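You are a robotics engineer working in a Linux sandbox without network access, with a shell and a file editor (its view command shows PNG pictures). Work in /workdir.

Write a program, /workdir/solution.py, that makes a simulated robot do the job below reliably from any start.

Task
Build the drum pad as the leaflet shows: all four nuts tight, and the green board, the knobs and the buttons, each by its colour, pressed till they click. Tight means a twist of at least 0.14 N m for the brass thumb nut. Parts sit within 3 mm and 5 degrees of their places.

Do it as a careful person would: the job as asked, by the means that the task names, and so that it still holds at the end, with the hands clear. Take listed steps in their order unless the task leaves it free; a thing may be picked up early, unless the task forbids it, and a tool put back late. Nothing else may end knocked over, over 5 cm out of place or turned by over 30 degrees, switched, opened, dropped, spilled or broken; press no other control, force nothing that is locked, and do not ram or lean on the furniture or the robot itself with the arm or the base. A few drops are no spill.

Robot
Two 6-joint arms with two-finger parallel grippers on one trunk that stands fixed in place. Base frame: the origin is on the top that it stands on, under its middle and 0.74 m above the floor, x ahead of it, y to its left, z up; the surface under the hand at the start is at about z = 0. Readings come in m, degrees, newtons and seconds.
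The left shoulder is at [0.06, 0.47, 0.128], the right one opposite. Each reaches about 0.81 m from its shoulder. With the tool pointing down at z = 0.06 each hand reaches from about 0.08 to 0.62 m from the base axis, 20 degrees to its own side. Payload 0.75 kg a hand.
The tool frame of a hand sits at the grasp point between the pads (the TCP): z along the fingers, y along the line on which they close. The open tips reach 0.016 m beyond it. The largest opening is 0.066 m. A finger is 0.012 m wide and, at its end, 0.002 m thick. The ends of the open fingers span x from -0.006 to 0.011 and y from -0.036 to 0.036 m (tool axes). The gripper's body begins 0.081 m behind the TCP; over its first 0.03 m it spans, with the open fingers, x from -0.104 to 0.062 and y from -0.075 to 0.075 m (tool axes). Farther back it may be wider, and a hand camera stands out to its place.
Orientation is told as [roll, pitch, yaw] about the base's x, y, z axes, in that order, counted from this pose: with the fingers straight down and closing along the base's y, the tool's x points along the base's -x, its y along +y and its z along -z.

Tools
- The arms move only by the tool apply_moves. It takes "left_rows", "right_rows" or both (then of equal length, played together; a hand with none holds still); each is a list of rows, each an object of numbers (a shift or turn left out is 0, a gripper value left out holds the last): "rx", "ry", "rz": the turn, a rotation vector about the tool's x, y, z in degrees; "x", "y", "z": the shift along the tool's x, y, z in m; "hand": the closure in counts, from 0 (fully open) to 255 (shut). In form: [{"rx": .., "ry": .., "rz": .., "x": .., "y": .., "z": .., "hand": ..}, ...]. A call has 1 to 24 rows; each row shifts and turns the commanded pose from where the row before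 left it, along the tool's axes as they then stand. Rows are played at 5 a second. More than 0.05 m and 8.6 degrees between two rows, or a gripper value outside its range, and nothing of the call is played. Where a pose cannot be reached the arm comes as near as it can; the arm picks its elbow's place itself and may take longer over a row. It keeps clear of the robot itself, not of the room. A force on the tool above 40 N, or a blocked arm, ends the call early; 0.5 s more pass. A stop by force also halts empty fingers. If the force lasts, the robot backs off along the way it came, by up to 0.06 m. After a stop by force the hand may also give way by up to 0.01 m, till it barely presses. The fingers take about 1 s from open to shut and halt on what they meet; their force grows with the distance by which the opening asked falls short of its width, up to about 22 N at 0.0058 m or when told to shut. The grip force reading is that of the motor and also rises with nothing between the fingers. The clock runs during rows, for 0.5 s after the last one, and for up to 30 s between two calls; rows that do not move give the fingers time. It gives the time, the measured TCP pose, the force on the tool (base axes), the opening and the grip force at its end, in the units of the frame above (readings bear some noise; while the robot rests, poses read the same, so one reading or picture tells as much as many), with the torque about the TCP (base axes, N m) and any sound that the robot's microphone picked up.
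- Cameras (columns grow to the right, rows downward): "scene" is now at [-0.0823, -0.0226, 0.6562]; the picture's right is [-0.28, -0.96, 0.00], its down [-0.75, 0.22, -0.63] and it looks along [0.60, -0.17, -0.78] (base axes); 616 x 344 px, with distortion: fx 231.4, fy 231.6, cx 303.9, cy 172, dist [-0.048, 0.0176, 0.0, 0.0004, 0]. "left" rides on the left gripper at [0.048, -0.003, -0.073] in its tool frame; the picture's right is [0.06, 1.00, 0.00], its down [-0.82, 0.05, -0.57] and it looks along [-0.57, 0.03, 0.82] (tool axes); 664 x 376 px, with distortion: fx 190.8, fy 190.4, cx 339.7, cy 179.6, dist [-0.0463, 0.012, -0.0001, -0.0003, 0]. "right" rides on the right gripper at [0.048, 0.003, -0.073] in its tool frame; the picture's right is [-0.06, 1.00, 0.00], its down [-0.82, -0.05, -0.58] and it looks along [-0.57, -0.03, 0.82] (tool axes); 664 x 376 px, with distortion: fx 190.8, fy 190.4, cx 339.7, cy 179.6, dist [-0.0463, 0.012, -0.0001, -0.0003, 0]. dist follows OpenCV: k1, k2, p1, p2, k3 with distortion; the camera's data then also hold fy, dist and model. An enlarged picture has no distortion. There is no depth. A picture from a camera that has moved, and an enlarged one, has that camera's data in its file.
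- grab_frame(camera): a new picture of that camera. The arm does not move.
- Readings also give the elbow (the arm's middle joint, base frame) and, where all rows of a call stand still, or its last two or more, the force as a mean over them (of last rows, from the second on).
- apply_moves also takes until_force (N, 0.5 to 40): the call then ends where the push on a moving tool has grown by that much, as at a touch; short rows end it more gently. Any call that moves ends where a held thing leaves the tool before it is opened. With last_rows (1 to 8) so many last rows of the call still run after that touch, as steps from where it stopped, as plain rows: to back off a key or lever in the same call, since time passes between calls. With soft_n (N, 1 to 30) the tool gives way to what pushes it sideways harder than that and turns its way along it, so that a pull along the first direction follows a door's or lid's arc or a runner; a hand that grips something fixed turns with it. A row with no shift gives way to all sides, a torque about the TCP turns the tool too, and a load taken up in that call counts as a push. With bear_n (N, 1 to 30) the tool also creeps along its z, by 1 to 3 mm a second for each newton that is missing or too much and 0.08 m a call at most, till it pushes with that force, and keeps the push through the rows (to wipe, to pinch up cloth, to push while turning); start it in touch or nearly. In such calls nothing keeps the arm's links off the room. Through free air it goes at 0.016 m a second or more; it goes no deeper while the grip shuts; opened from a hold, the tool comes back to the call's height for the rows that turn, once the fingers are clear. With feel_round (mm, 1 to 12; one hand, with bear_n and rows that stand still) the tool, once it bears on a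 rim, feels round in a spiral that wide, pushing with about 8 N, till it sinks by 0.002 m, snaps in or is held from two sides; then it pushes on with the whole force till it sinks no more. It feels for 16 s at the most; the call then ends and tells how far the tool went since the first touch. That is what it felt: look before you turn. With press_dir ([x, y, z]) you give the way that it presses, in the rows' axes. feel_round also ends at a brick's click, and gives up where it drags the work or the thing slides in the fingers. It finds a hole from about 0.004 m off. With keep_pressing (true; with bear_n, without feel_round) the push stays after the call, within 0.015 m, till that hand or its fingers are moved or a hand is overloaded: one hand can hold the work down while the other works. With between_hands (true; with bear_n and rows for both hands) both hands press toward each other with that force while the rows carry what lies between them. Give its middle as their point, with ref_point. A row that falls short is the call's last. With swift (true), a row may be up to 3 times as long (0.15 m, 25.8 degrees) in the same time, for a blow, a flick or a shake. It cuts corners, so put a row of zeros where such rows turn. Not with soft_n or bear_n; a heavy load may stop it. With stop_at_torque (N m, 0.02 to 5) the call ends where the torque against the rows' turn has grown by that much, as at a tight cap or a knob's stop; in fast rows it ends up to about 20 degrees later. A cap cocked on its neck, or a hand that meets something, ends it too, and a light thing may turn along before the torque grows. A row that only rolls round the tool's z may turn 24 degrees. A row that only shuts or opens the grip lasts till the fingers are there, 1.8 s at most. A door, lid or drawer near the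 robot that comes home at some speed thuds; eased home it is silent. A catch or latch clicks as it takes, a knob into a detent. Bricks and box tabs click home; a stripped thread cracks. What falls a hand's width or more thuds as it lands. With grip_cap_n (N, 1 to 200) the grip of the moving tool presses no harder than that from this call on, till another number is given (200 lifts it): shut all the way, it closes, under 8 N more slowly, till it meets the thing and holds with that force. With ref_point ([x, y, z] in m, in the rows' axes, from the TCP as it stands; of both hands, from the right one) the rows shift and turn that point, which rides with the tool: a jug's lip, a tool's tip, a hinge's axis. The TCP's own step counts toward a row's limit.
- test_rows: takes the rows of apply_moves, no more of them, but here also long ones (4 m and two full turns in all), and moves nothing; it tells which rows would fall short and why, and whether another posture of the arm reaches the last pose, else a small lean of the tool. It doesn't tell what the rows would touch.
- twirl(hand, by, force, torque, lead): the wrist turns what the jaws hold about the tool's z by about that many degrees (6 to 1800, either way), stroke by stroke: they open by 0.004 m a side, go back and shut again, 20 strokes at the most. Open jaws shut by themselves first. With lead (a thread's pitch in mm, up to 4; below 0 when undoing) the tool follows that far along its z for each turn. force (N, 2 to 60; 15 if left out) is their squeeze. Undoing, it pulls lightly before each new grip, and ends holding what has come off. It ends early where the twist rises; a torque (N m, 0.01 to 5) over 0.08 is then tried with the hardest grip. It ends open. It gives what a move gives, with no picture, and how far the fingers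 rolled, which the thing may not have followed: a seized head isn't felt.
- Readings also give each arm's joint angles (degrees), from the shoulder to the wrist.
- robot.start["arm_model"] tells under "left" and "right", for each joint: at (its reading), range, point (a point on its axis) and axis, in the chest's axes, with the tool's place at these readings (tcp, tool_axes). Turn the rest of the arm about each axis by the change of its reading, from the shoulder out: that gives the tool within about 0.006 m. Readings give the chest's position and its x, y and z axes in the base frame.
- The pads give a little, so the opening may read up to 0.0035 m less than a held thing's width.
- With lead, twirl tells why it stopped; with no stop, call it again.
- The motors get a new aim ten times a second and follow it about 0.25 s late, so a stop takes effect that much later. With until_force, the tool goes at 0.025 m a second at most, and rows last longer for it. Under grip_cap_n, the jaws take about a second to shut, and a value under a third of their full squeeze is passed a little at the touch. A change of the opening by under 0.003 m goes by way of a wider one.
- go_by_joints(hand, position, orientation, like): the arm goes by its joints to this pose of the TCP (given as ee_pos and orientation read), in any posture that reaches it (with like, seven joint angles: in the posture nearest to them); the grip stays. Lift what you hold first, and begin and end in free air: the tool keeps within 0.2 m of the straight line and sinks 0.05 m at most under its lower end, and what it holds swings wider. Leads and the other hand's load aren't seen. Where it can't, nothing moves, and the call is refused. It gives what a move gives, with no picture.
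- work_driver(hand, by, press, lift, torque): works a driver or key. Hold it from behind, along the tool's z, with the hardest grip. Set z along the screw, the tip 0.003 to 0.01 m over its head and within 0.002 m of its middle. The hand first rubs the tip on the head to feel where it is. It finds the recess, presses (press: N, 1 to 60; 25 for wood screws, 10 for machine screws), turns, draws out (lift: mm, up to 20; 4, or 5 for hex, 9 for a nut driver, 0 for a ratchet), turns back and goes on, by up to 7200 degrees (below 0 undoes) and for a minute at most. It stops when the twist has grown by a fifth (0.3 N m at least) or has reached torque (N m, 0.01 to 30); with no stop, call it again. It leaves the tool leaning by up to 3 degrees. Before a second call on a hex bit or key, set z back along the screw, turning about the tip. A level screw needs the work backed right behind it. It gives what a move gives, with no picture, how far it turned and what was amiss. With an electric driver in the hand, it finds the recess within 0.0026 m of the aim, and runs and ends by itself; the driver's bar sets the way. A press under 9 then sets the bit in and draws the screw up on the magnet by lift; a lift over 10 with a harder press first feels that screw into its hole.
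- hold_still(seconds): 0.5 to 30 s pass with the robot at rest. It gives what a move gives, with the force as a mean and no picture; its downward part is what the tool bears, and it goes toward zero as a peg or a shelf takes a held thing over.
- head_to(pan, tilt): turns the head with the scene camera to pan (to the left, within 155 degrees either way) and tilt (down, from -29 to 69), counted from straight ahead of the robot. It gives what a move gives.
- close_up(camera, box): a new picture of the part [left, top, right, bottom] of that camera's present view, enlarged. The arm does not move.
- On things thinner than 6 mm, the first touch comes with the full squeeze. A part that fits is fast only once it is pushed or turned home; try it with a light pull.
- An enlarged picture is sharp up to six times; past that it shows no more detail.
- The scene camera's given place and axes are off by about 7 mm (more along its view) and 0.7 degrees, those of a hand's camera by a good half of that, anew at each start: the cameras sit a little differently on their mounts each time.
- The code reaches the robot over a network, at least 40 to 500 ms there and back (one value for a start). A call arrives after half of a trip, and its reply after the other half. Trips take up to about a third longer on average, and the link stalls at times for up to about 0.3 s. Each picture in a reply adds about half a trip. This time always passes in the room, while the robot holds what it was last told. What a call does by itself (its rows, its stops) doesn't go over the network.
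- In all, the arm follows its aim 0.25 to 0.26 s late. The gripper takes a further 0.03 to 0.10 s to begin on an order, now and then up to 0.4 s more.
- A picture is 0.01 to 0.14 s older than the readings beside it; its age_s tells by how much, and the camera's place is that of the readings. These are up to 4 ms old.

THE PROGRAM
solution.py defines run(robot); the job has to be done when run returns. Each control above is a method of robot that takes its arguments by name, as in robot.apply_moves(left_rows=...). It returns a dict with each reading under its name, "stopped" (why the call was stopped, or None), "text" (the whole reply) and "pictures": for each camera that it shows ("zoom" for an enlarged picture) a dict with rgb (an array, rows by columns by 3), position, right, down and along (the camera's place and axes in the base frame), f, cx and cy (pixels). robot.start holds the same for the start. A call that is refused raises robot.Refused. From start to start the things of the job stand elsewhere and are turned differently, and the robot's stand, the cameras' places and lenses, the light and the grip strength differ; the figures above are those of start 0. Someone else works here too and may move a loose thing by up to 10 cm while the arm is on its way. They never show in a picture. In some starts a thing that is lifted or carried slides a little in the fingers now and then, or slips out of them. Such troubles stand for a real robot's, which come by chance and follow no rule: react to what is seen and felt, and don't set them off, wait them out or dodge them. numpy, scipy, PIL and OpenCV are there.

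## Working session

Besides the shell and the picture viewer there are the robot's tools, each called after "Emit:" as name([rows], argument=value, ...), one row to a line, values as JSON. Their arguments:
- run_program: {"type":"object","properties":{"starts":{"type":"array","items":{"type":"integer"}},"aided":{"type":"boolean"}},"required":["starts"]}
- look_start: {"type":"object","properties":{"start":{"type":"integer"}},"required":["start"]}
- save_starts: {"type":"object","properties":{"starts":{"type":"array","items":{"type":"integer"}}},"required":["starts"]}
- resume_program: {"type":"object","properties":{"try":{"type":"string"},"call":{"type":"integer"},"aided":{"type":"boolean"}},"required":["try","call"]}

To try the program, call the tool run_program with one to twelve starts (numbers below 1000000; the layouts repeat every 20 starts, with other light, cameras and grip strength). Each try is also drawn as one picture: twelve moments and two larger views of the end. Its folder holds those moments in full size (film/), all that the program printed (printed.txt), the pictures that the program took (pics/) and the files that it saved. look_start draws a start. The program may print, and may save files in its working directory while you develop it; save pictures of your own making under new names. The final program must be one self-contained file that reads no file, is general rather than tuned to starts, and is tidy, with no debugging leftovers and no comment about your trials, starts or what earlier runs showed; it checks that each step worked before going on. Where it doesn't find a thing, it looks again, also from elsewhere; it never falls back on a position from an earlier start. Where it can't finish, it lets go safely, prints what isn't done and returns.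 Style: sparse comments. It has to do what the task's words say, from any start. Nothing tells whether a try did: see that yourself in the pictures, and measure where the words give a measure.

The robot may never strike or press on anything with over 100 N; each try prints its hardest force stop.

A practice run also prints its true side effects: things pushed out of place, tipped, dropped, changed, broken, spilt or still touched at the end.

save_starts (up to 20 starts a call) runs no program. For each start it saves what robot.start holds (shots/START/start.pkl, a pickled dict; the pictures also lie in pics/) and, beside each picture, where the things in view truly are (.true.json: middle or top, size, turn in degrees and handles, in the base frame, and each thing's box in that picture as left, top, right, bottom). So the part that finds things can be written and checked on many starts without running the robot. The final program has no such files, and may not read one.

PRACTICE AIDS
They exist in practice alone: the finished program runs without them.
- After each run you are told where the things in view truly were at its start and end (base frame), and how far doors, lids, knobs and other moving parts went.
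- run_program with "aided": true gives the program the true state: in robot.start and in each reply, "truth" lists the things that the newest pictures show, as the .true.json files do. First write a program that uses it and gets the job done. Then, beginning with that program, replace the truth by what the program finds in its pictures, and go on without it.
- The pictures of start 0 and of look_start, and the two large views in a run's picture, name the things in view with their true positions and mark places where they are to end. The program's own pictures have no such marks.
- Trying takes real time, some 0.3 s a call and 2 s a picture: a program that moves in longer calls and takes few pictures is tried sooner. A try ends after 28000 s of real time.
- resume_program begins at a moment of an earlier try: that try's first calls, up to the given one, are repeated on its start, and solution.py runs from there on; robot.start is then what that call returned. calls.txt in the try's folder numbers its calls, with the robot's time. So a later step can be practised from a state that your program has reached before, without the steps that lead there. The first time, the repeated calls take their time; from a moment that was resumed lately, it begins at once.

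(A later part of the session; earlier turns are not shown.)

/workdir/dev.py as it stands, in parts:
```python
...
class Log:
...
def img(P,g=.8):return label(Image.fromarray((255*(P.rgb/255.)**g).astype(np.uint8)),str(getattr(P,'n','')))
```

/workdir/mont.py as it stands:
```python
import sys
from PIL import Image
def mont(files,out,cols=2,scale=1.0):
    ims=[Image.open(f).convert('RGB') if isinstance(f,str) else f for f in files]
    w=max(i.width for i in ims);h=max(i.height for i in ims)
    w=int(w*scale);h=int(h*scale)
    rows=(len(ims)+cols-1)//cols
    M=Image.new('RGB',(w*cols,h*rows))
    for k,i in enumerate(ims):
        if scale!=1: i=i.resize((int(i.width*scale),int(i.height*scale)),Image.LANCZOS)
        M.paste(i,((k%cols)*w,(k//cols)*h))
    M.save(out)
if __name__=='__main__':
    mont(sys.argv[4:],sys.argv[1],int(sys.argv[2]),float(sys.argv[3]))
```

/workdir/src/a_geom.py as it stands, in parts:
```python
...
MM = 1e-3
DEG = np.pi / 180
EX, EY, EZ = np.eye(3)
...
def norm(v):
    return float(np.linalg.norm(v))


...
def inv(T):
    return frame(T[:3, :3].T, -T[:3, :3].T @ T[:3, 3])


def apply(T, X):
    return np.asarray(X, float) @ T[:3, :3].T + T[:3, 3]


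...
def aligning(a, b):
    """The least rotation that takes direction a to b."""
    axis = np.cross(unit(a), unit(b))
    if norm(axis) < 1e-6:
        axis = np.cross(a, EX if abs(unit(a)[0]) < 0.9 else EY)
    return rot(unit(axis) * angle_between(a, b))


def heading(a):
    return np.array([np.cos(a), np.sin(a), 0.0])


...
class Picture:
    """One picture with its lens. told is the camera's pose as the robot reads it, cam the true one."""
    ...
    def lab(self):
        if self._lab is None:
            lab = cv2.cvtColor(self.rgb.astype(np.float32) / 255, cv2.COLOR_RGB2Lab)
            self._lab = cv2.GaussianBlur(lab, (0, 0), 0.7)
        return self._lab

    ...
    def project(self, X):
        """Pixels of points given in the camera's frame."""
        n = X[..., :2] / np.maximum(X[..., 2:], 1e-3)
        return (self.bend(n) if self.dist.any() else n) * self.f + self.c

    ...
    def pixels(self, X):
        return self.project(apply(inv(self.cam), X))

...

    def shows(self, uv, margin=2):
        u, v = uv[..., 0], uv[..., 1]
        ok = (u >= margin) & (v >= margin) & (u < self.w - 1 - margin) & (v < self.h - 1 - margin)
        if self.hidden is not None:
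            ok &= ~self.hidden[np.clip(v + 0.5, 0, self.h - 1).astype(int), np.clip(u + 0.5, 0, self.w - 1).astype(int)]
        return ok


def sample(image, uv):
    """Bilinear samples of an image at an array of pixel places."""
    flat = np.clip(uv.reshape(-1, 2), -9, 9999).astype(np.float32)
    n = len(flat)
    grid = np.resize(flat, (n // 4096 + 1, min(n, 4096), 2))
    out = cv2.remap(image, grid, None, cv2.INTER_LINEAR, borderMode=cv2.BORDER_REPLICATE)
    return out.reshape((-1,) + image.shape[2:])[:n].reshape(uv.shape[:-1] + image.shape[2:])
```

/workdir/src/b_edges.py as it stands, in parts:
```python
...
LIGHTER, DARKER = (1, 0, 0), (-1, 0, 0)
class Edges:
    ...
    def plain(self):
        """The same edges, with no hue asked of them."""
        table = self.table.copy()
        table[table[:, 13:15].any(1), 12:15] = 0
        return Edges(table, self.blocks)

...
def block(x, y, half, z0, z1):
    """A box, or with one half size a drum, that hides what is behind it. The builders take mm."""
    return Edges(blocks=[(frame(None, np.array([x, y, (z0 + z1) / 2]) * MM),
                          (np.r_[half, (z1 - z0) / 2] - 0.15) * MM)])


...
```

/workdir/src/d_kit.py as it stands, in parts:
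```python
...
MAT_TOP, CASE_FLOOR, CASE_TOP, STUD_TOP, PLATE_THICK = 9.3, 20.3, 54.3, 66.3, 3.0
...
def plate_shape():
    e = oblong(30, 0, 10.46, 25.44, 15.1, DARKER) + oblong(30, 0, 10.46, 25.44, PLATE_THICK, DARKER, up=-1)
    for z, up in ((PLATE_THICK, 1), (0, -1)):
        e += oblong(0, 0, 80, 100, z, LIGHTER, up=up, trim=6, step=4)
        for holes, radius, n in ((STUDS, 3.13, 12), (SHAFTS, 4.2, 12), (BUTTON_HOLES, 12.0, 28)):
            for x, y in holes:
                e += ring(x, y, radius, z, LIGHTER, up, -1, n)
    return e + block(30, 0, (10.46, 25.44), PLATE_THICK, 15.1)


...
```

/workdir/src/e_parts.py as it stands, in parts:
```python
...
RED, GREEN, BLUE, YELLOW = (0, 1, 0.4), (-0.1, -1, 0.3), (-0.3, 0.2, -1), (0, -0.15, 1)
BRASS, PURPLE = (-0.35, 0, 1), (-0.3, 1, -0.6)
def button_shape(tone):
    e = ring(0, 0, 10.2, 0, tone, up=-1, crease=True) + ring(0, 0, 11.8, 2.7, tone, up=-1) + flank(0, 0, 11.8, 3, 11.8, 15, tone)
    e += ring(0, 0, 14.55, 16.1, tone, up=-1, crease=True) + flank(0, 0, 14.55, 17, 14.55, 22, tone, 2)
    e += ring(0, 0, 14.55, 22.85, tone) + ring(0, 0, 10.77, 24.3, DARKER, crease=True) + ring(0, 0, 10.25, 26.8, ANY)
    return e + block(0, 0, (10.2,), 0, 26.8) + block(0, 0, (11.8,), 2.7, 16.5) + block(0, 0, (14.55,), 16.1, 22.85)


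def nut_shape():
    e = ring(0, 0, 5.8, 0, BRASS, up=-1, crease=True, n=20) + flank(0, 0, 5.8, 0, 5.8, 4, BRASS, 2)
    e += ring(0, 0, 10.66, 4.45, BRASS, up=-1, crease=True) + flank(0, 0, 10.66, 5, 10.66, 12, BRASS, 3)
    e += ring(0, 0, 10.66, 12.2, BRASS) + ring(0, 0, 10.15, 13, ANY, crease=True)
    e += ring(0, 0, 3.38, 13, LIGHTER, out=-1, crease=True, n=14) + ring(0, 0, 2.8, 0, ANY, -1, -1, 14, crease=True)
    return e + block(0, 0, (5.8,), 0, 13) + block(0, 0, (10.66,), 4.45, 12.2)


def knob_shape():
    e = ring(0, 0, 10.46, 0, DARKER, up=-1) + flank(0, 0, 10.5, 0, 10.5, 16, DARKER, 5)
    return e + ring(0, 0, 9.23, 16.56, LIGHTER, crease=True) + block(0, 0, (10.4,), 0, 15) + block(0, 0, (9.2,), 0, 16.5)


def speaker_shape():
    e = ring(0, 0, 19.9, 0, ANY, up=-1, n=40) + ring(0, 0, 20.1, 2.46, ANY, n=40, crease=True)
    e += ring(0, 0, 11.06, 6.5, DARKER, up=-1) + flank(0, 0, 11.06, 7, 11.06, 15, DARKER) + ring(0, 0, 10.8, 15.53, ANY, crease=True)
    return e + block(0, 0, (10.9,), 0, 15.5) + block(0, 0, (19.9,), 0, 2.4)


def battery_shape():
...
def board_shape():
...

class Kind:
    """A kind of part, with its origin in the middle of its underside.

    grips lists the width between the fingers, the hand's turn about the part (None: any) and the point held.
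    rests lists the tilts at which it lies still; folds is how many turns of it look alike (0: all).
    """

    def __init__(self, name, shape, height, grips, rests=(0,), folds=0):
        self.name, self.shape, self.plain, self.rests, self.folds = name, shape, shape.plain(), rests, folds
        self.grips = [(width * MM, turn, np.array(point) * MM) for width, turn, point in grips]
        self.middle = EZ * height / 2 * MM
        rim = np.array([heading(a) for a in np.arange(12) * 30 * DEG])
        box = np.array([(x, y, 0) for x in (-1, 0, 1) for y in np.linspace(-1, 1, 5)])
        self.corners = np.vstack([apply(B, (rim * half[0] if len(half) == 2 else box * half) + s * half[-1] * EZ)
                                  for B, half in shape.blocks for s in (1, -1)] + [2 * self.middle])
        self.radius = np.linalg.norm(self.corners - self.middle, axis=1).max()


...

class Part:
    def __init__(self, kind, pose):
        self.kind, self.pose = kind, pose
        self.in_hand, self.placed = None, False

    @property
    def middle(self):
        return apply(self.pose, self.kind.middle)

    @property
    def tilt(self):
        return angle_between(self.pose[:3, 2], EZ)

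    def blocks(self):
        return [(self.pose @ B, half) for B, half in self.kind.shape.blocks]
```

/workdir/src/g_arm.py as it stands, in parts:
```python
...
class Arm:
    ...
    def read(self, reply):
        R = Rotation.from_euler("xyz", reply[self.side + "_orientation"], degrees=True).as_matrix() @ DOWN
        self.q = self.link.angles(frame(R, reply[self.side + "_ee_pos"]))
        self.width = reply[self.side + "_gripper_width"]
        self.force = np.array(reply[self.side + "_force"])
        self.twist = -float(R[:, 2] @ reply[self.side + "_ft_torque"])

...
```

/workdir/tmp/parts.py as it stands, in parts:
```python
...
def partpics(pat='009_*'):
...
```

Emit:
run_program(starts=[40,41,42,43,47,48,50,51,53,55,59,44], aided=true)

```text
start 40: the program ran to its end; ended at 14 s after 20 calls; force stops 0; side effects: none; picture: runs/019_start40/film.png
truly, at the start (base frame, m): block battery middle [0.54, -0.119, 0.017], turned 85.0 degrees; small loudspeaker middle [0.43, -0.215, 0.017], turned 41.0 degrees; top plate middle [0.39, 0.182, 0.029], turned -90.0 degrees; encoder board middle [0.525, -0.28, 0.038], turned -90.0 degrees; brass thumb nut middle [0.226, 0.07, 0.016], turned -115.0 degrees; brass thumb nut middle [0.213, -0.046, 0.01], turned 124.0 degrees; brass thumb nut middle [0.206, -0.098, 0.007], turned 29.0 degrees; brass thumb nut middle [0.26, -0.151, 0.016], turned -90.0 degrees; yellow arcade button middle [0.28, -0.264, 0.023], turned 2.0 degrees; green arcade button middle [0.329, -0.236, 0.023], turned 130.0 degrees; yellow arcade button middle [0.335, -0.385, 0.023], turned -18.0 degrees; red arcade button middle [0.329, -0.283, 0.023], turned -90.0 degrees; blue arcade button middle [0.261, -0.34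, 0.023], turned -135.0 degrees; red arcade button middle [0.143, -0.109, 0.014], turned 98.0 degrees; encoder knob middle [0.375, -0.189, 0.018], turned 14.0 degrees; encoder knob middle [0.392, -0.318, 0.018], turned -20.0 degrees
truly, at the end (base frame, m): block battery middle [0.54, -0.119, 0.017], turned 85.0 degrees; small loudspeaker middle [0.43, -0.215, 0.017], turned 41.0 degrees; top plate middle [0.39, 0.182, 0.029], turned -90.0 degrees; encoder board middle [0.525, -0.28, 0.038], turned -90.0 degrees; brass thumb nut middle [0.226, 0.07, 0.016], turned -115.0 degrees; brass thumb nut middle [0.213, -0.046, 0.01], turned 124.0 degrees; brass thumb nut middle [0.206, -0.098, 0.007], turned 29.0 degrees; brass thumb nut middle [0.26, -0.151, 0.016], turned -90.0 degrees; yellow arcade button middle [0.28, -0.264, 0.023], turned 2.0 degrees; green arcade button middle [0.329, -0.236, 0.023], turned 130.0 degrees; yellow arcade button middle [0.335, -0.385, 0.023], turned -18.0 degrees; red arcade button middle [0.329, -0.283, 0.023], turned -90.0 degrees; blue arcade button middle [0.261, -0.34, 0.023], turned -135.0 degrees; red arcade button middle [0.143, -0.109, 0.014], turned 98.0 degrees; encoder knob middle [0.375, -0.189, 0.018], turned 14.0 degrees; encoder knob middle [0.392, -0.318, 0.018], turned -20.0 degrees
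grip 22.3
grip 22.5
sim 14 real 24 cpu 1 calls 20

start 41: the program ran to its end; ended at 13 s after 20 calls; force stops 0; side effects: none; picture: runs/019_start41/film.png
truly, at the start (base frame, m): block battery middle [0.34, -0.256, 0.017], turned 164.0 degrees; small loudspeaker middle [0.48, -0.089, 0.017], turned 20.0 degrees; top plate middle [0.34, 0.282, 0.029], turned -90.0 degrees; encoder board middle [0.511, -0.22, 0.034], turned -31.0 degrees; brass thumb nut middle [0.221, 0.118, 0.016], turned -63.0 degrees; brass thumb nut middle [0.124, 0.045, 0.007], turned -102.0 degrees; brass thumb nut middle [0.212, 0.022, 0.016], turned -90.0 degrees; brass thumb nut middle [0.143, -0.03, 0.007], turned -25.0 degrees; yellow arcade button middle [0.21, -0.15, 0.023], turned 57.0 degrees; green arcade button middle [0.3, -0.134, 0.023], turned -99.0 degrees; yellow arcade button middle [0.279, -0.251, 0.023], turned -90.0 degrees; red arcade button middle [0.279, -0.183, 0.023], turned -90.0 degrees; blue arcade button middle [0.233, -0.272, 0.023], turned 162.0 degrees; red arcade button middle [0.089, -0.128, 0.014], turned -156.0 degrees; encoder knob middle [0.371, -0.098, 0.018], turned -122.0 degrees; encoder knob middle [0.326, -0.199, 0.018], turned 101.0 degrees
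truly, at the end (base frame, m): block battery middle [0.34, -0.256, 0.017], turned 164.0 degrees; small loudspeaker middle [0.48, -0.089, 0.017], turned 20.0 degrees; top plate middle [0.34, 0.282, 0.029], turned -90.0 degrees; encoder board middle [0.511, -0.22, 0.034], turned -31.0 degrees; brass thumb nut middle [0.221, 0.118, 0.016], turned -63.0 degrees; brass thumb nut middle [0.124, 0.045, 0.007], turned -102.0 degrees; brass thumb nut middle [0.212, 0.022, 0.016], turned -90.0 degrees; brass thumb nut middle [0.143, -0.03, 0.007], turned -25.0 degrees; yellow arcade button middle [0.21, -0.15, 0.023], turned 57.0 degrees; green arcade button middle [0.3, -0.134, 0.023], turned -99.0 degrees; yellow arcade button middle [0.279, -0.251, 0.023], turned -90.0 degrees; red arcade button middle [0.279, -0.183, 0.023], turned -90.0 degrees; blue arcade button middle [0.233, -0.272, 0.023], turned 162.0 degrees; red arcade button middle [0.089, -0.128, 0.014], turned -156.0 degrees; encoder knob middle [0.371, -0.098, 0.018], turned -122.0 degrees; encoder knob middle [0.326, -0.199, 0.018], turned 101.0 degrees
grip 25.7
grip 24.2
sim 13 real 24 cpu 1 calls 20

start 42: the program ran to its end; ended at 17 s after 20 calls; force stops 0; side effects: none; picture: runs/019_start42/film.png
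truly, at the start (base frame, m): block battery middle [0.577, -0.211, 0.008], turned -179.0 degrees; small loudspeaker middle [0.407, -0.094, 0.017], turned 53.0 degrees; top plate middle [0.34, 0.282, 0.029], turned -90.0 degrees; encoder board middle [0.475, -0.18, 0.038], turned -90.0 degrees; brass thumb nut middle [0.128, 0.128, 0.007], turned 83.0 degrees; brass thumb nut middle [0.141, 0.048, 0.007], turned -128.0 degrees; brass thumb nut middle [0.226, 0.0, 0.016], turned -5.0 degrees; brass thumb nut middle [0.209, -0.063, 0.016], turned 44.0 degrees; yellow arcade button middle [0.198, -0.222, 0.023], turned 28.0 degrees; green arcade button middle [0.285, -0.084, 0.023], turned 28.0 degrees; yellow arcade button middle [0.279, -0.251, 0.023], turned -90.0 degrees; red arcade button middle [0.279, -0.183, 0.023], turned -90.0 degrees; blue arcade button middle [0.209, -0.285, 0.023], turned -63.0 degrees; red arcade button middle [0.124, -0.16, 0.014], turned 9.0 degrees; encoder knob middle [0.343, -0.125, 0.018], turned -90.0 degrees; encoder knob middle [0.362, -0.212, 0.018], turned 60.0 degrees
truly, at the end (base frame, m): block battery middle [0.577, -0.211, 0.008], turned -179.0 degrees; small loudspeaker middle [0.407, -0.094, 0.017], turned 53.0 degrees; top plate middle [0.34, 0.282, 0.029], turned -90.0 degrees; encoder board middle [0.475, -0.18, 0.038], turned -90.0 degrees; brass thumb nut middle [0.128, 0.128, 0.007], turned 83.0 degrees; brass thumb nut middle [0.141, 0.048, 0.007], turned -128.0 degrees; brass thumb nut middle [0.226, 0.0, 0.016], turned -5.0 degrees; brass thumb nut middle [0.209, -0.063, 0.016], turned 44.0 degrees; yellow arcade button middle [0.198, -0.222, 0.023], turned 28.0 degrees; green arcade button middle [0.285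, -0.084, 0.023], turned 28.0 degrees; yellow arcade button middle [0.279, -0.251, 0.023], turned -90.0 degrees; red arcade button middle [0.279, -0.183, 0.023], turned -90.0 degrees; blue arcade button middle [0.209, -0.285, 0.023], turned -63.0 degrees; red arcade button middle [0.124, -0.16, 0.014], turned 9.0 degrees; encoder knob middle [0.343, -0.125, 0.018], turned -90.0 degrees; encoder knob middle [0.362, -0.212, 0.018], turned 60.0 degrees
grip 18.4
grip 20.1
sim 17 real 27 cpu 1 calls 20

start 43: the program ran to its end; ended at 17 s after 20 calls; force stops 0; side effects: none; picture: runs/019_start43/film.png
truly, at the start (base frame, m): block battery middle [0.1, -0.176, 0.008], turned 74.0 degrees; small loudspeaker middle [0.405, -0.318, 0.017], turned -106.0 degrees; top plate middle [0.39, 0.232, 0.029], turned -90.0 degrees; encoder board middle [0.507, -0.217, 0.038], turned 87.0 degrees; brass thumb nut middle [0.169, 0.05, 0.007], turned -84.0 degrees; brass thumb nut middle [0.262, 0.028, 0.016], turned -90.0 degrees; brass thumb nut middle [0.162, 0.007, 0.007], turned -129.0 degrees; brass thumb nut middle [0.188, -0.088, 0.007], turned 63.0 degrees; yellow arcade button middle [0.259, -0.217, 0.023], turned -82.0 degrees; green arcade button middle [0.315, -0.173, 0.023], turned -95.0 degrees; yellow arcade button middle [0.329, -0.301, 0.023], turned -90.0 degrees; red arcade button middle [0.329, -0.233, 0.023], turned -90.0 degrees; blue arcade button middle [0.268, -0.283, 0.023], turned -177.0 degrees; red arcade button middle [0.245, -0.155, 0.023], turned 38.0 degrees; encoder knob middle [0.43, -0.147, 0.018], turned 140.0 degrees; encoder knob middle [0.432, -0.209, 0.018], turned 140.0 degrees
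truly, at the end (base frame, m): block battery middle [0.1, -0.176, 0.008], turned 74.0 degrees; small loudspeaker middle [0.405, -0.318, 0.017], turned -106.0 degrees; top plate middle [0.39, 0.232, 0.029], turned -90.0 degrees; encoder board middle [0.507, -0.217, 0.038], turned 87.0 degrees; brass thumb nut middle [0.169, 0.05, 0.007], turned -84.0 degrees; brass thumb nut middle [0.262, 0.028, 0.016], turned -90.0 degrees; brass thumb nut middle [0.162, 0.007, 0.007], turned -129.0 degrees; brass thumb nut middle [0.188, -0.088, 0.007], turned 63.0 degrees; yellow arcade button middle [0.259, -0.217, 0.023], turned -82.0 degrees; green arcade button middle [0.315, -0.173, 0.023], turned -95.0 degrees; yellow arcade button middle [0.329, -0.301, 0.023], turned -90.0 degrees; red arcade button middle [0.329, -0.233, 0.023], turned -90.0 degrees; blue arcade button middle [0.268, -0.283, 0.023], turned -177.0 degrees; red arcade button middle [0.245, -0.155, 0.023], turned 38.0 degrees; encoder knob middle [0.43, -0.147, 0.018], turned 140.0 degrees; encoder knob middle [0.432, -0.209, 0.018], turned 140.0 degrees
grip 20.0
grip 20.2
sim 17 real 28 cpu 1 calls 20

start 47: the program ran to its end; ended at 19 s after 20 calls; force stops 0; side effects: none; picture: runs/019_start47/film.png
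truly, at the start (base frame, m): block battery middle [0.158, -0.135, 0.014], turned 11.0 degrees; small loudspeaker middle [0.43, -0.288, 0.017], turned 172.0 degrees; top plate middle [0.34, 0.282, 0.029], turned -90.0 degrees; encoder board middle [0.533, -0.23, 0.028], turned 35.0 degrees; brass thumb nut middle [0.213, 0.154, 0.016], turned -172.0 degrees; brass thumb nut middle [0.171, 0.057, 0.016], turned 18.0 degrees; brass thumb nut middle [0.182, 0.017, 0.016], turned -14.0 degrees; brass thumb nut middle [0.212, -0.034, 0.016], turned -90.0 degrees; yellow arcade button middle [0.226, -0.184, 0.023], turned -130.0 degrees; green arcade button middle [0.279, -0.115, 0.023], turned -90.0 degrees; yellow arcade button middle [0.294, -0.263, 0.023], turned -37.0 degrees; red arcade button middle [0.302, -0.168, 0.023], turned 127.0 degrees; blue arcade button middle [0.237, -0.272, 0.023], turned 92.0 degrees; red arcade button middle [0.198, -0.08, 0.023], turned 26.0 degrees; encoder knob middle [0.372, -0.11, 0.018], turned -136.0 degrees; encoder knob middle [0.357, -0.155, 0.018], turned -31.0 degrees
truly, at the end (base frame, m): block battery middle [0.158, -0.135, 0.014], turned 11.0 degrees; small loudspeaker middle [0.43, -0.288, 0.017], turned 172.0 degrees; top plate middle [0.34, 0.282, 0.029], turned -90.0 degrees; encoder board middle [0.533, -0.23, 0.028], turned 35.0 degrees; brass thumb nut middle [0.213, 0.154, 0.016], turned -172.0 degrees; brass thumb nut middle [0.171, 0.057, 0.016], turned 18.0 degrees; brass thumb nut middle [0.182, 0.017, 0.016], turned -14.0 degrees; brass thumb nut middle [0.212, -0.034, 0.016], turned -90.0 degrees; yellow arcade button middle [0.226, -0.184, 0.023], turned -130.0 degrees; green arcade button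 middle [0.279, -0.115, 0.023], turned -90.0 degrees; yellow arcade button middle [0.294, -0.263, 0.023], turned -37.0 degrees; red arcade button middle [0.302, -0.168, 0.023], turned 127.0 degrees; blue arcade button middle [0.237, -0.272, 0.023], turned 92.0 degrees; red arcade button middle [0.198, -0.08, 0.023], turned 26.0 degrees; encoder knob middle [0.372, -0.11, 0.018], turned -136.0 degrees; encoder knob middle [0.357, -0.155, 0.018], turned -31.0 degrees
grip 25.3
grip 22.9
sim 19 real 29 cpu 1 calls 20

start 48: the program ran to its end; ended at 17 s after 20 calls; force stops 0; side effects: none; picture: runs/019_start48/film.png
truly, at the start (base frame, m): block battery middle [0.404, -0.104, 0.017], turned -96.0 degrees; small loudspeaker middle [0.462, -0.038, 0.017], turned -60.0 degrees; top plate middle [0.34, 0.282, 0.029], turned -90.0 degrees; encoder board middle [0.473, -0.211, 0.037], turned 84.0 degrees; brass thumb nut middle [0.128, 0.137, 0.007], turned -17.0 degrees; brass thumb nut middle [0.113, 0.061, 0.007], turned 163.0 degrees; brass thumb nut middle [0.186, 0.014, 0.016], turned -40.0 degrees; brass thumb nut middle [0.206, -0.057, 0.016], turned -162.0 degrees; yellow arcade button middle [0.229, -0.176, 0.023], turned -156.0 degrees; green arcade button middle [0.279, -0.115, 0.023], turned -90.0 degrees; yellow arcade button middle [0.279, -0.251, 0.023], turned -90.0 degrees; red arcade button middle [0.279, -0.183, 0.023], turned -90.0 degrees; blue arcade button middle [0.18, -0.286, 0.023], turned 105.0 degrees; red arcade button middle [0.117, -0.174, 0.014], turned 45.0 degrees; encoder knob middle [0.304, -0.075, 0.018], turned 175.0 degrees; encoder knob middle [0.343, -0.195, 0.018], turned -90.0 degrees
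truly, at the end (base frame, m): block battery middle [0.404, -0.104, 0.017], turned -96.0 degrees; small loudspeaker middle [0.462, -0.038, 0.017], turned -60.0 degrees; top plate middle [0.34, 0.282, 0.029], turned -90.0 degrees; encoder board middle [0.473, -0.211, 0.037], turned 84.0 degrees; brass thumb nut middle [0.128, 0.137, 0.007], turned -17.0 degrees; brass thumb nut middle [0.113, 0.061, 0.007], turned 163.0 degrees; brass thumb nut middle [0.186, 0.014, 0.016], turned -40.0 degrees; brass thumb nut middle [0.206, -0.057, 0.016], turned -162.0 degrees; yellow arcade button middle [0.229, -0.176, 0.023], turned -156.0 degrees; green arcade button middle [0.279, -0.115, 0.023], turned -90.0 degrees; yellow arcade button middle [0.279, -0.251, 0.023], turned -90.0 degrees; red arcade button middle [0.279, -0.183, 0.023], turned -90.0 degrees; blue arcade button middle [0.18, -0.286, 0.023], turned 105.0 degrees; red arcade button middle [0.117, -0.174, 0.014], turned 45.0 degrees; encoder knob middle [0.304, -0.075, 0.018], turned 175.0 degrees; encoder knob middle [0.343, -0.195, 0.018], turned -90.0 degrees
grip 25.7
grip 25.9
sim 17 real 28 cpu 1 calls 20

start 50: the program ran to its end; ended at 22 s after 20 calls; force stops 0; side effects: none; picture: runs/019_start50/film.png
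truly, at the start (base frame, m): block battery middle [0.275, -0.304, 0.017], turned 167.0 degrees; small loudspeaker middle [0.51, -0.116, 0.017], turned 9.0 degrees; top plate middle [0.39, 0.182, 0.029], turned -90.0 degrees; encoder board middle [0.486, -0.252, 0.031], turned 157.0 degrees; brass thumb nut middle [0.187, 0.086, 0.007], turned 96.0 degrees; brass thumb nut middle [0.2, 0.029, 0.007], turned 26.0 degrees; brass thumb nut middle [0.197, -0.064, 0.007], turned 99.0 degrees; brass thumb nut middle [0.225, -0.126, 0.016], turned 153.0 degrees; yellow arcade button middle [0.156, -0.227, 0.014], turned -119.0 degrees; green arcade button middle [0.329, -0.215, 0.023], turned -90.0 degrees; yellow arcade button middle [0.353, -0.35, 0.023], turned 79.0 degrees; red arcade button middle [0.329, -0.283, 0.023], turned -90.0 degrees; blue arcade button middle [0.102, -0.3, 0.014], turned 69.0 degrees; red arcade button middle [0.231, -0.184, 0.023], turned -52.0 degrees; encoder knob middle [0.38, -0.186, 0.018], turned -134.0 degrees; encoder knob middle [0.393, -0.295, 0.018], turned -90.0 degrees
truly, at the end (base frame, m): block battery middle [0.275, -0.304, 0.017], turned 167.0 degrees; small loudspeaker middle [0.51, -0.116, 0.017], turned 9.0 degrees; top plate middle [0.39, 0.182, 0.029], turned -90.0 degrees; encoder board middle [0.486, -0.252, 0.031], turned 157.0 degrees; brass thumb nut middle [0.187, 0.086, 0.007], turned 96.0 degrees; brass thumb nut middle [0.2, 0.029, 0.007], turned 26.0 degrees; brass thumb nut middle [0.197, -0.064, 0.007], turned 99.0 degrees; brass thumb nut middle [0.225, -0.126, 0.016], turned 153.0 degrees; yellow arcade button middle [0.156, -0.227, 0.014], turned -119.0 degrees; green arcade button middle [0.329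, -0.215, 0.023], turned -90.0 degrees; yellow arcade button middle [0.353, -0.35, 0.023], turned 79.0 degrees; red arcade button middle [0.329, -0.283, 0.023], turned -90.0 degrees; blue arcade button middle [0.102, -0.3, 0.014], turned 69.0 degrees; red arcade button middle [0.231, -0.184, 0.023], turned -52.0 degrees; encoder knob middle [0.38, -0.186, 0.018], turned -134.0 degrees; encoder knob middle [0.393, -0.295, 0.018], turned -90.0 degrees
grip 22.3
grip 25.7
sim 22 real 29 cpu 1 calls 20

start 51: the program ran to its end; ended at 16 s after 20 calls; force stops 0; side effects: none; picture: runs/019_start51/film.png
truly, at the start (base frame, m): block battery middle [0.383, -0.358, 0.017], turned 37.0 degrees; small loudspeaker middle [0.463, -0.077, 0.017], turned -40.0 degrees; top plate middle [0.34, 0.182, 0.029], turned -90.0 degrees; encoder board middle [0.475, -0.28, 0.038], turned -90.0 degrees; brass thumb nut middle [0.181, 0.019, 0.016], turned 119.0 degrees; brass thumb nut middle [0.083, -0.086, 0.007], turned -27.0 degrees; brass thumb nut middle [0.145, -0.1, 0.007], turned 6.0 degrees; brass thumb nut middle [0.103, -0.18, 0.007], turned 102.0 degrees; yellow arcade button middle [0.055, -0.261, 0.014], turned -82.0 degrees; green arcade button middle [0.267, -0.226, 0.023], turned 26.0 degrees; yellow arcade button middle [0.279, -0.351, 0.023], turned -90.0 degrees; red arcade button middle [0.203, -0.274, 0.023], turned 12.0 degrees; blue arcade button middle [0.185, -0.347, 0.023], turned -103.0 degrees; red arcade button middle [0.181, -0.194, 0.023], turned 178.0 degrees; encoder knob middle [0.334, -0.221, 0.018], turned 42.0 degrees; encoder knob middle [0.361, -0.309, 0.018], turned 83.0 degrees
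truly, at the end (base frame, m): block battery middle [0.383, -0.358, 0.017], turned 37.0 degrees; small loudspeaker middle [0.463, -0.077, 0.017], turned -40.0 degrees; top plate middle [0.34, 0.182, 0.029], turned -90.0 degrees; encoder board middle [0.475, -0.28, 0.038], turned -90.0 degrees; brass thumb nut middle [0.181, 0.019, 0.016], turned 119.0 degrees; brass thumb nut middle [0.083, -0.086, 0.007], turned -27.0 degrees; brass thumb nut middle [0.145, -0.1, 0.007], turned 6.0 degrees; brass thumb nut middle [0.103, -0.18, 0.007], turned 102.0 degrees; yellow arcade button middle [0.055, -0.261, 0.014], turned -82.0 degrees; green arcade button middle [0.267, -0.226, 0.023], turned 26.0 degrees; yellow arcade button middle [0.279, -0.351, 0.023], turned -90.0 degrees; red arcade button middle [0.203, -0.274, 0.023], turned 12.0 degrees; blue arcade button middle [0.185, -0.347, 0.023], turned -103.0 degrees; red arcade button middle [0.181, -0.194, 0.023], turned 178.0 degrees; encoder knob middle [0.334, -0.221, 0.018], turned 42.0 degrees; encoder knob middle [0.361, -0.309, 0.018], turned 83.0 degrees
grip 21.0
grip 21.0
sim 16 real 25 cpu 1 calls 20

start 53: the program ran to its end; ended at 21 s after 20 calls; force stops 0; side effects: none; picture: runs/019_start53/film.png
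truly, at the start (base frame, m): block battery middle [0.502, -0.286, 0.017], turned -151.0 degrees; small loudspeaker middle [0.397, -0.124, 0.017], turned 5.0 degrees; top plate middle [0.34, 0.282, 0.029], turned -90.0 degrees; encoder board middle [0.475, -0.18, 0.038], turned -90.0 degrees; brass thumb nut middle [0.093, 0.097, 0.007], turned 136.0 degrees; brass thumb nut middle [0.18, 0.082, 0.016], turned -108.0 degrees; brass thumb nut middle [0.175, -0.011, 0.016], turned -87.0 degrees; brass thumb nut middle [0.212, -0.034, 0.016], turned -90.0 degrees; yellow arcade button middle [0.123, -0.16, 0.014], turned -10.0 degrees; green arcade button middle [0.279, -0.115, 0.023], turned -90.0 degrees; yellow arcade button middle [0.256, -0.334, 0.014], turned 41.0 degrees; red arcade button middle [0.275, -0.159, 0.023], turned 2.0 degrees; blue arcade button middle [0.184, -0.287, 0.023], turned 142.0 degrees; red arcade button middle [0.083, -0.043, 0.014], turned 26.0 degrees; encoder knob middle [0.333, -0.092, 0.018], turned 58.0 degrees; encoder knob middle [0.304, -0.222, 0.018], turned -49.0 degrees
truly, at the end (base frame, m): block battery middle [0.502, -0.286, 0.017], turned -151.0 degrees; small loudspeaker middle [0.397, -0.124, 0.017], turned 5.0 degrees; top plate middle [0.34, 0.282, 0.029], turned -90.0 degrees; encoder board middle [0.475, -0.18, 0.038], turned -90.0 degrees; brass thumb nut middle [0.093, 0.097, 0.007], turned 136.0 degrees; brass thumb nut middle [0.18, 0.082, 0.016], turned -108.0 degrees; brass thumb nut middle [0.175, -0.011, 0.016], turned -87.0 degrees; brass thumb nut middle [0.212, -0.034, 0.016], turned -90.0 degrees; yellow arcade button middle [0.123, -0.16, 0.014], turned -10.0 degrees; green arcade button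 middle [0.279, -0.115, 0.023], turned -90.0 degrees; yellow arcade button middle [0.256, -0.334, 0.014], turned 41.0 degrees; red arcade button middle [0.275, -0.159, 0.023], turned 2.0 degrees; blue arcade button middle [0.184, -0.287, 0.023], turned 142.0 degrees; red arcade button middle [0.083, -0.043, 0.014], turned 26.0 degrees; encoder knob middle [0.333, -0.092, 0.018], turned 58.0 degrees; encoder knob middle [0.304, -0.222, 0.018], turned -49.0 degrees
grip 26.0
grip 23.1
sim 21 real 29 cpu 1 calls 20

start 55: the program ran to its end; ended at 19 s after 20 calls; force stops 0; side effects: none; picture: runs/019_start55/film.png
truly, at the start (base frame, m): block battery middle [0.43, -0.24, 0.017], turned -91.0 degrees; small loudspeaker middle [0.153, -0.21, 0.013], turned -74.0 degrees; top plate middle [0.34, 0.282, 0.029], turned -90.0 degrees; encoder board middle [0.475, -0.18, 0.038], turned -90.0 degrees; brass thumb nut middle [0.224, 0.166, 0.016], turned -180.0 degrees; brass thumb nut middle [0.147, 0.015, 0.007], turned -28.0 degrees; brass thumb nut middle [0.199, -0.021, 0.016], turned 120.0 degrees; brass thumb nut middle [0.074, 0.068, 0.007], turned 14.0 degrees; yellow arcade button middle [0.215, -0.183, 0.023], turned -90.0 degrees; green arcade button middle [0.243, -0.127, 0.023], turned 54.0 degrees; yellow arcade button middle [0.298, -0.278, 0.023], turned 171.0 degrees; red arcade button middle [0.263, -0.209, 0.023], turned 39.0 degrees; blue arcade button middle [0.203, -0.271, 0.023], turned 174.0 degrees; red arcade button middle [0.101, -0.12, 0.014], turned 174.0 degrees; encoder knob middle [0.315, -0.084, 0.018], turned 89.0 degrees; encoder knob middle [0.329, -0.173, 0.018], turned -40.0 degrees
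truly, at the end (base frame, m): block battery middle [0.43, -0.24, 0.017], turned -91.0 degrees; small loudspeaker middle [0.153, -0.21, 0.013], turned -74.0 degrees; top plate middle [0.34, 0.282, 0.029], turned -90.0 degrees; encoder board middle [0.475, -0.18, 0.038], turned -90.0 degrees; brass thumb nut middle [0.224, 0.166, 0.016], turned -180.0 degrees; brass thumb nut middle [0.147, 0.015, 0.007], turned -28.0 degrees; brass thumb nut middle [0.199, -0.021, 0.016], turned 120.0 degrees; brass thumb nut middle [0.074, 0.068, 0.007], turned 14.0 degrees; yellow arcade button middle [0.215, -0.183, 0.023], turned -90.0 degrees; green arcade button middle [0.243, -0.127, 0.023], turned 54.0 degrees; yellow arcade button middle [0.298, -0.278, 0.023], turned 171.0 degrees; red arcade button middle [0.263, -0.209, 0.023], turned 39.0 degrees; blue arcade button middle [0.203, -0.271, 0.023], turned 174.0 degrees; red arcade button middle [0.101, -0.12, 0.014], turned 174.0 degrees; encoder knob middle [0.315, -0.084, 0.018], turned 89.0 degrees; encoder knob middle [0.329, -0.173, 0.018], turned -40.0 degrees
grip 17.3
grip 17.4
sim 19 real 30 cpu 1 calls 20

start 59: the program ran to its end; ended at 20 s after 20 calls; force stops 0; side effects: none; picture: runs/019_start59/film.png
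truly, at the start (base frame, m): block battery middle [0.525, -0.338, 0.017], turned 137.0 degrees; small loudspeaker middle [0.63, -0.272, 0.008], turned -46.0 degrees; top plate middle [0.39, 0.232, 0.029], turned -90.0 degrees; encoder board middle [0.525, -0.23, 0.038], turned -90.0 degrees; brass thumb nut middle [0.202, 0.133, 0.007], turned 85.0 degrees; brass thumb nut middle [0.212, 0.02, 0.01], turned -94.0 degrees; brass thumb nut middle [0.149, -0.001, 0.007], turned -53.0 degrees; brass thumb nut middle [0.208, -0.029, 0.007], turned -179.0 degrees; yellow arcade button middle [0.147, -0.234, 0.014], turned -88.0 degrees; green arcade button middle [0.352, -0.163, 0.023], turned 95.0 degrees; yellow arcade button middle [0.281, -0.318, 0.023], turned -59.0 degrees; red arcade button middle [0.329, -0.233, 0.023], turned -90.0 degrees; blue arcade button middle [0.248, -0.4, 0.014], turned 128.0 degrees; red arcade button middle [0.23, -0.199, 0.023], turned 175.0 degrees; encoder knob middle [0.411, -0.198, 0.018], turned -57.0 degrees; encoder knob middle [0.417, -0.272, 0.018], turned 88.0 degrees
truly, at the end (base frame, m): block battery middle [0.525, -0.338, 0.017], turned 137.0 degrees; small loudspeaker middle [0.63, -0.272, 0.008], turned -46.0 degrees; top plate middle [0.39, 0.232, 0.029], turned -90.0 degrees; encoder board middle [0.525, -0.23, 0.038], turned -90.0 degrees; brass thumb nut middle [0.202, 0.133, 0.007], turned 85.0 degrees; brass thumb nut middle [0.212, 0.02, 0.01], turned -94.0 degrees; brass thumb nut middle [0.149, -0.001, 0.007], turned -53.0 degrees; brass thumb nut middle [0.208, -0.029, 0.007], turned -179.0 degrees; yellow arcade button middle [0.147, -0.234, 0.014], turned -88.0 degrees; green arcade button middle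 [0.352, -0.163, 0.023], turned 95.0 degrees; yellow arcade button middle [0.281, -0.318, 0.023], turned -59.0 degrees; red arcade button middle [0.329, -0.233, 0.023], turned -90.0 degrees; blue arcade button middle [0.248, -0.4, 0.014], turned 128.0 degrees; red arcade button middle [0.23, -0.199, 0.023], turned 175.0 degrees; encoder knob middle [0.411, -0.198, 0.018], turned -57.0 degrees; encoder knob middle [0.417, -0.272, 0.018], turned 88.0 degrees
grip 20.3
grip 20.1
sim 20 real 30 cpu 1 calls 20

start 44: the program ran to its end; ended at 16 s after 20 calls; force stops 0; side effects: none; picture: runs/019_start44/film.png
truly, at the start (base frame, m): block battery middle [0.37, -0.238, 0.017], turned 6.0 degrees; small loudspeaker middle [0.164, -0.096, 0.017], turned 28.0 degrees; top plate middle [0.29, 0.182, 0.029], turned -90.0 degrees; encoder board middle [0.425, -0.28, 0.038], turned -90.0 degrees; brass thumb nut middle [0.173, 0.051, 0.016], turned 102.0 degrees; brass thumb nut middle [0.131, -0.016, 0.016], turned -19.0 degrees; brass thumb nut middle [0.069, -0.058, 0.007], turned 42.0 degrees; brass thumb nut middle [0.091, -0.164, 0.007], turned -108.0 degrees; yellow arcade button middle [0.181, -0.264, 0.023], turned 30.0 degrees; green arcade button middle [0.211, -0.191, 0.023], turned -10.0 degrees; yellow arcade button middle [0.229, -0.351, 0.023], turned -90.0 degrees; red arcade button middle [0.229, -0.283, 0.023], turned -90.0 degrees; blue arcade button middle [0.028, -0.312, 0.014], turned 125.0 degrees; red arcade button middle [0.082, -0.25, 0.014], turned -93.0 degrees; encoder knob middle [0.318, -0.207, 0.018], turned -38.0 degrees; encoder knob middle [0.293, -0.295, 0.018], turned -90.0 degrees
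truly, at the end (base frame, m): block battery middle [0.37, -0.238, 0.017], turned 6.0 degrees; small loudspeaker middle [0.164, -0.096, 0.017], turned 28.0 degrees; top plate middle [0.29, 0.182, 0.029], turned -90.0 degrees; encoder board middle [0.425, -0.28, 0.038], turned -90.0 degrees; brass thumb nut middle [0.173, 0.051, 0.016], turned 102.0 degrees; brass thumb nut middle [0.131, -0.016, 0.016], turned -19.0 degrees; brass thumb nut middle [0.069, -0.058, 0.007], turned 42.0 degrees; brass thumb nut middle [0.091, -0.164, 0.007], turned -108.0 degrees; yellow arcade button middle [0.181, -0.264, 0.023], turned 30.0 degrees; green arcade button middle [0.211, -0.191, 0.023], turned -10.0 degrees; yellow arcade button middle [0.229, -0.351, 0.023], turned -90.0 degrees; red arcade button middle [0.229, -0.283, 0.023], turned -90.0 degrees; blue arcade button middle [0.028, -0.312, 0.014], turned 125.0 degrees; red arcade button middle [0.082, -0.25, 0.014], turned -93.0 degrees; encoder knob middle [0.318, -0.207, 0.018], turned -38.0 degrees; encoder knob middle [0.293, -0.295, 0.018], turned -90.0 degrees
grip 23.0
grip 22.7
sim 16 real 26 cpu 1 calls 20
```

```bash
cd /workdir && python3 - <<'E'
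import re
p='src/a_geom.py';s=open(p).read()
s=s.replace('''    def shows(self, uv, margin=2):''','''    def patch(self, centre, radius, grain):
        """A picture that looks straight at a ball, with pixels of the size grain there."""
        X = apply(inv(self.cam), centre)
        R, n, f = aligning(EZ, X), int(radius / grain), norm(X) / grain
        v, u = np.mgrid[-n:n + 1, -n:n + 1]
        uv = self.project(np.dstack([u, v, np.full(u.shape, f)]) @ R.T)
        shrink = norm(uv[n, n + 1] - uv[n, n])
        rgb = cv2.GaussianBlur(self.rgb, (0, 0), 0.35 * min(shrink, 12)) if shrink > 1.3 else self.rgb
        right, down, along = (self.cam[:3, :3] @ R).T
        pic = Picture(dict(rgb=sample(rgb, uv), f=f, cx=n, cy=n, right=right, down=down, along=along, position=self.cam[:3, 3]))
        pic.hidden = ~self.shows(uv)
        return pic

    def sees(self, X, margin=2):
        X = apply(inv(self.cam), X)
        return (np.abs(X[..., :2]).max(-1) < 2.3 * X[..., 2]) & self.shows(self.project(X), margin)

    def shows(self, uv, margin=2):''')
open(p,'w').write(s)
p='src/e_parts.py';s=open(p).read()
a=s.index('class Kind:');b=s.index('class Part:')
s=s[:a]+'''def tinted(first, last, chroma):
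    """A test for Lab colours with a hue from first to last degrees and at least that chroma."""
    def test(lab):
        hue = np.degrees(np.arctan2(lab[..., 2], lab[..., 1]))
        return ((hue - first) % 360 < last - first) & (np.hypot(lab[..., 1], lab[..., 2]) > chroma)
    return test


def grey(lab):
    return np.hypot(lab[..., 1], lab[..., 2]) < 13


class Kind:
    """A kind of part, with its origin in the middle of its underside.

    grips lists the width between the fingers, the hand's turn about the part (None: any) and the point held.
    cues lists the tones (None: greyness) and radii of the spots by which it stands out; colour tests its pixels.
    rests lists the tilts at which it lies still; folds is how many turns of it look alike (0: all).
    """

    def __init__(self, name, shape, height, grips, cues, colour, rests=(0,), folds=0):
        self.name, self.shape, self.plain, self.rests, self.folds = name, shape, shape.plain(), rests, folds
        self.grips = [(width * MM, turn, np.array(point) * MM) for width, turn, point in grips]
        self.cues, self.colour, self.middle = cues, colour, EZ * height / 2 * MM
        rim = np.array([heading(a) for a in np.arange(12) * 30 * DEG])
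        box = np.array([(x, y, 0) for x in (-1, 0, 1) for y in np.linspace(-1, 1, 5)])
        self.hulls = [np.vstack([apply(B, (rim * half[0] if len(half) == 2 else box * half) + s * half[-1] * EZ)
                                 for s in (1, -1)]) for B, half in shape.blocks]
        self.corners = np.vstack(self.hulls + [2 * self.middle])
        self.radius = np.linalg.norm(self.corners - self.middle, axis=1).max()

    def height(self, R):
        """How high its middle is when it lies on something, turned by R."""
        return -((self.corners - self.middle) @ R[2]).min()


BUTTONS = {name: Kind(name + " button", button_shape(tone), 28, [(29, None, (0, 0, 21))], [(tone, 13)], tinted(*hues), (0, 78, 180))
           for name, tone, hues in (("yellow", YELLOW, (60, 110, 20)), ("green", GREEN, (115, 185, 14)),
                                    ("red", RED, (0, 50, 22)), ("blue", BLUE, (255, 305, 20)))}
NUT = Kind("nut", nut_shape(), 13, [(22, None, (0, 0, 8.5))], [(BRASS, 9), (DARKER, 2.7)], tinted(50, 115, 7), (0, 90, 180))
KNOB = Kind("knob", knob_shape(), 17, [(21, None, (0, 0, 10))], [(None, 10), (DARKER, 9)], grey, (0, 90, 180))
SPEAKER = Kind("speaker", speaker_shape(), 16, [(22, None, (0, 0, 12.5))], [(None, 17)], grey, (0, 180))
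BATTERY = Kind("battery", battery_shape(), 16.5, [(26, 90, (0, 0, 13.5)), (48, 0, (0, 0, 13.5))], [(PURPLE, 22)],
               tinted(290, 350, 15), (0, 90), 2)
BOARD = Kind("board", board_shape(), 43, [(20, 90, (0, 0, 9.5)), (34, 0, (0, 0, 9.5))], [(GREEN, 55)], tinted(115, 185, 12), folds=2)
PLATE = Kind("plate", plate_shape(), 15, [(21, 90, (30, 0, 10.5)), (51, 0, (30, 0, 10.5))], [(None, 80)], grey, folds=1)


'''+s[b:]
open(p,'w').write(s)
p='src/d_kit.py';s=open(p).read()
s=s.replace("    return e + block(30, 0, (10.46, 25.44), PLATE_THICK, 15.1)","    return e + block(30, 0, (10.46, 25.44), PLATE_THICK, 15.1)")
open(p,'w').write(s)
E
python3 - <<'E'
from dev import *
from tmp.parts import partpics
A=partpics('00[89]_*')
S=[]
for k in('battery','speaker','knob','nut','board'):
    B=[P for P in A if k in P.t['name']];S+=B[::max(1,len(B)//4)][:4]
L=Log('019_start40');S+=[L.pic(max(L.files))];L=Log('019_start53');S+=[L.pic(max(L.files))]
L=Log('010_start14');S+=[L.pic(n) for n in L.files if 112<=n<=122][:2]
mont([img(P) for P in S],'tmp/a.png',4,.62)
E
```

```text
(no output)
```

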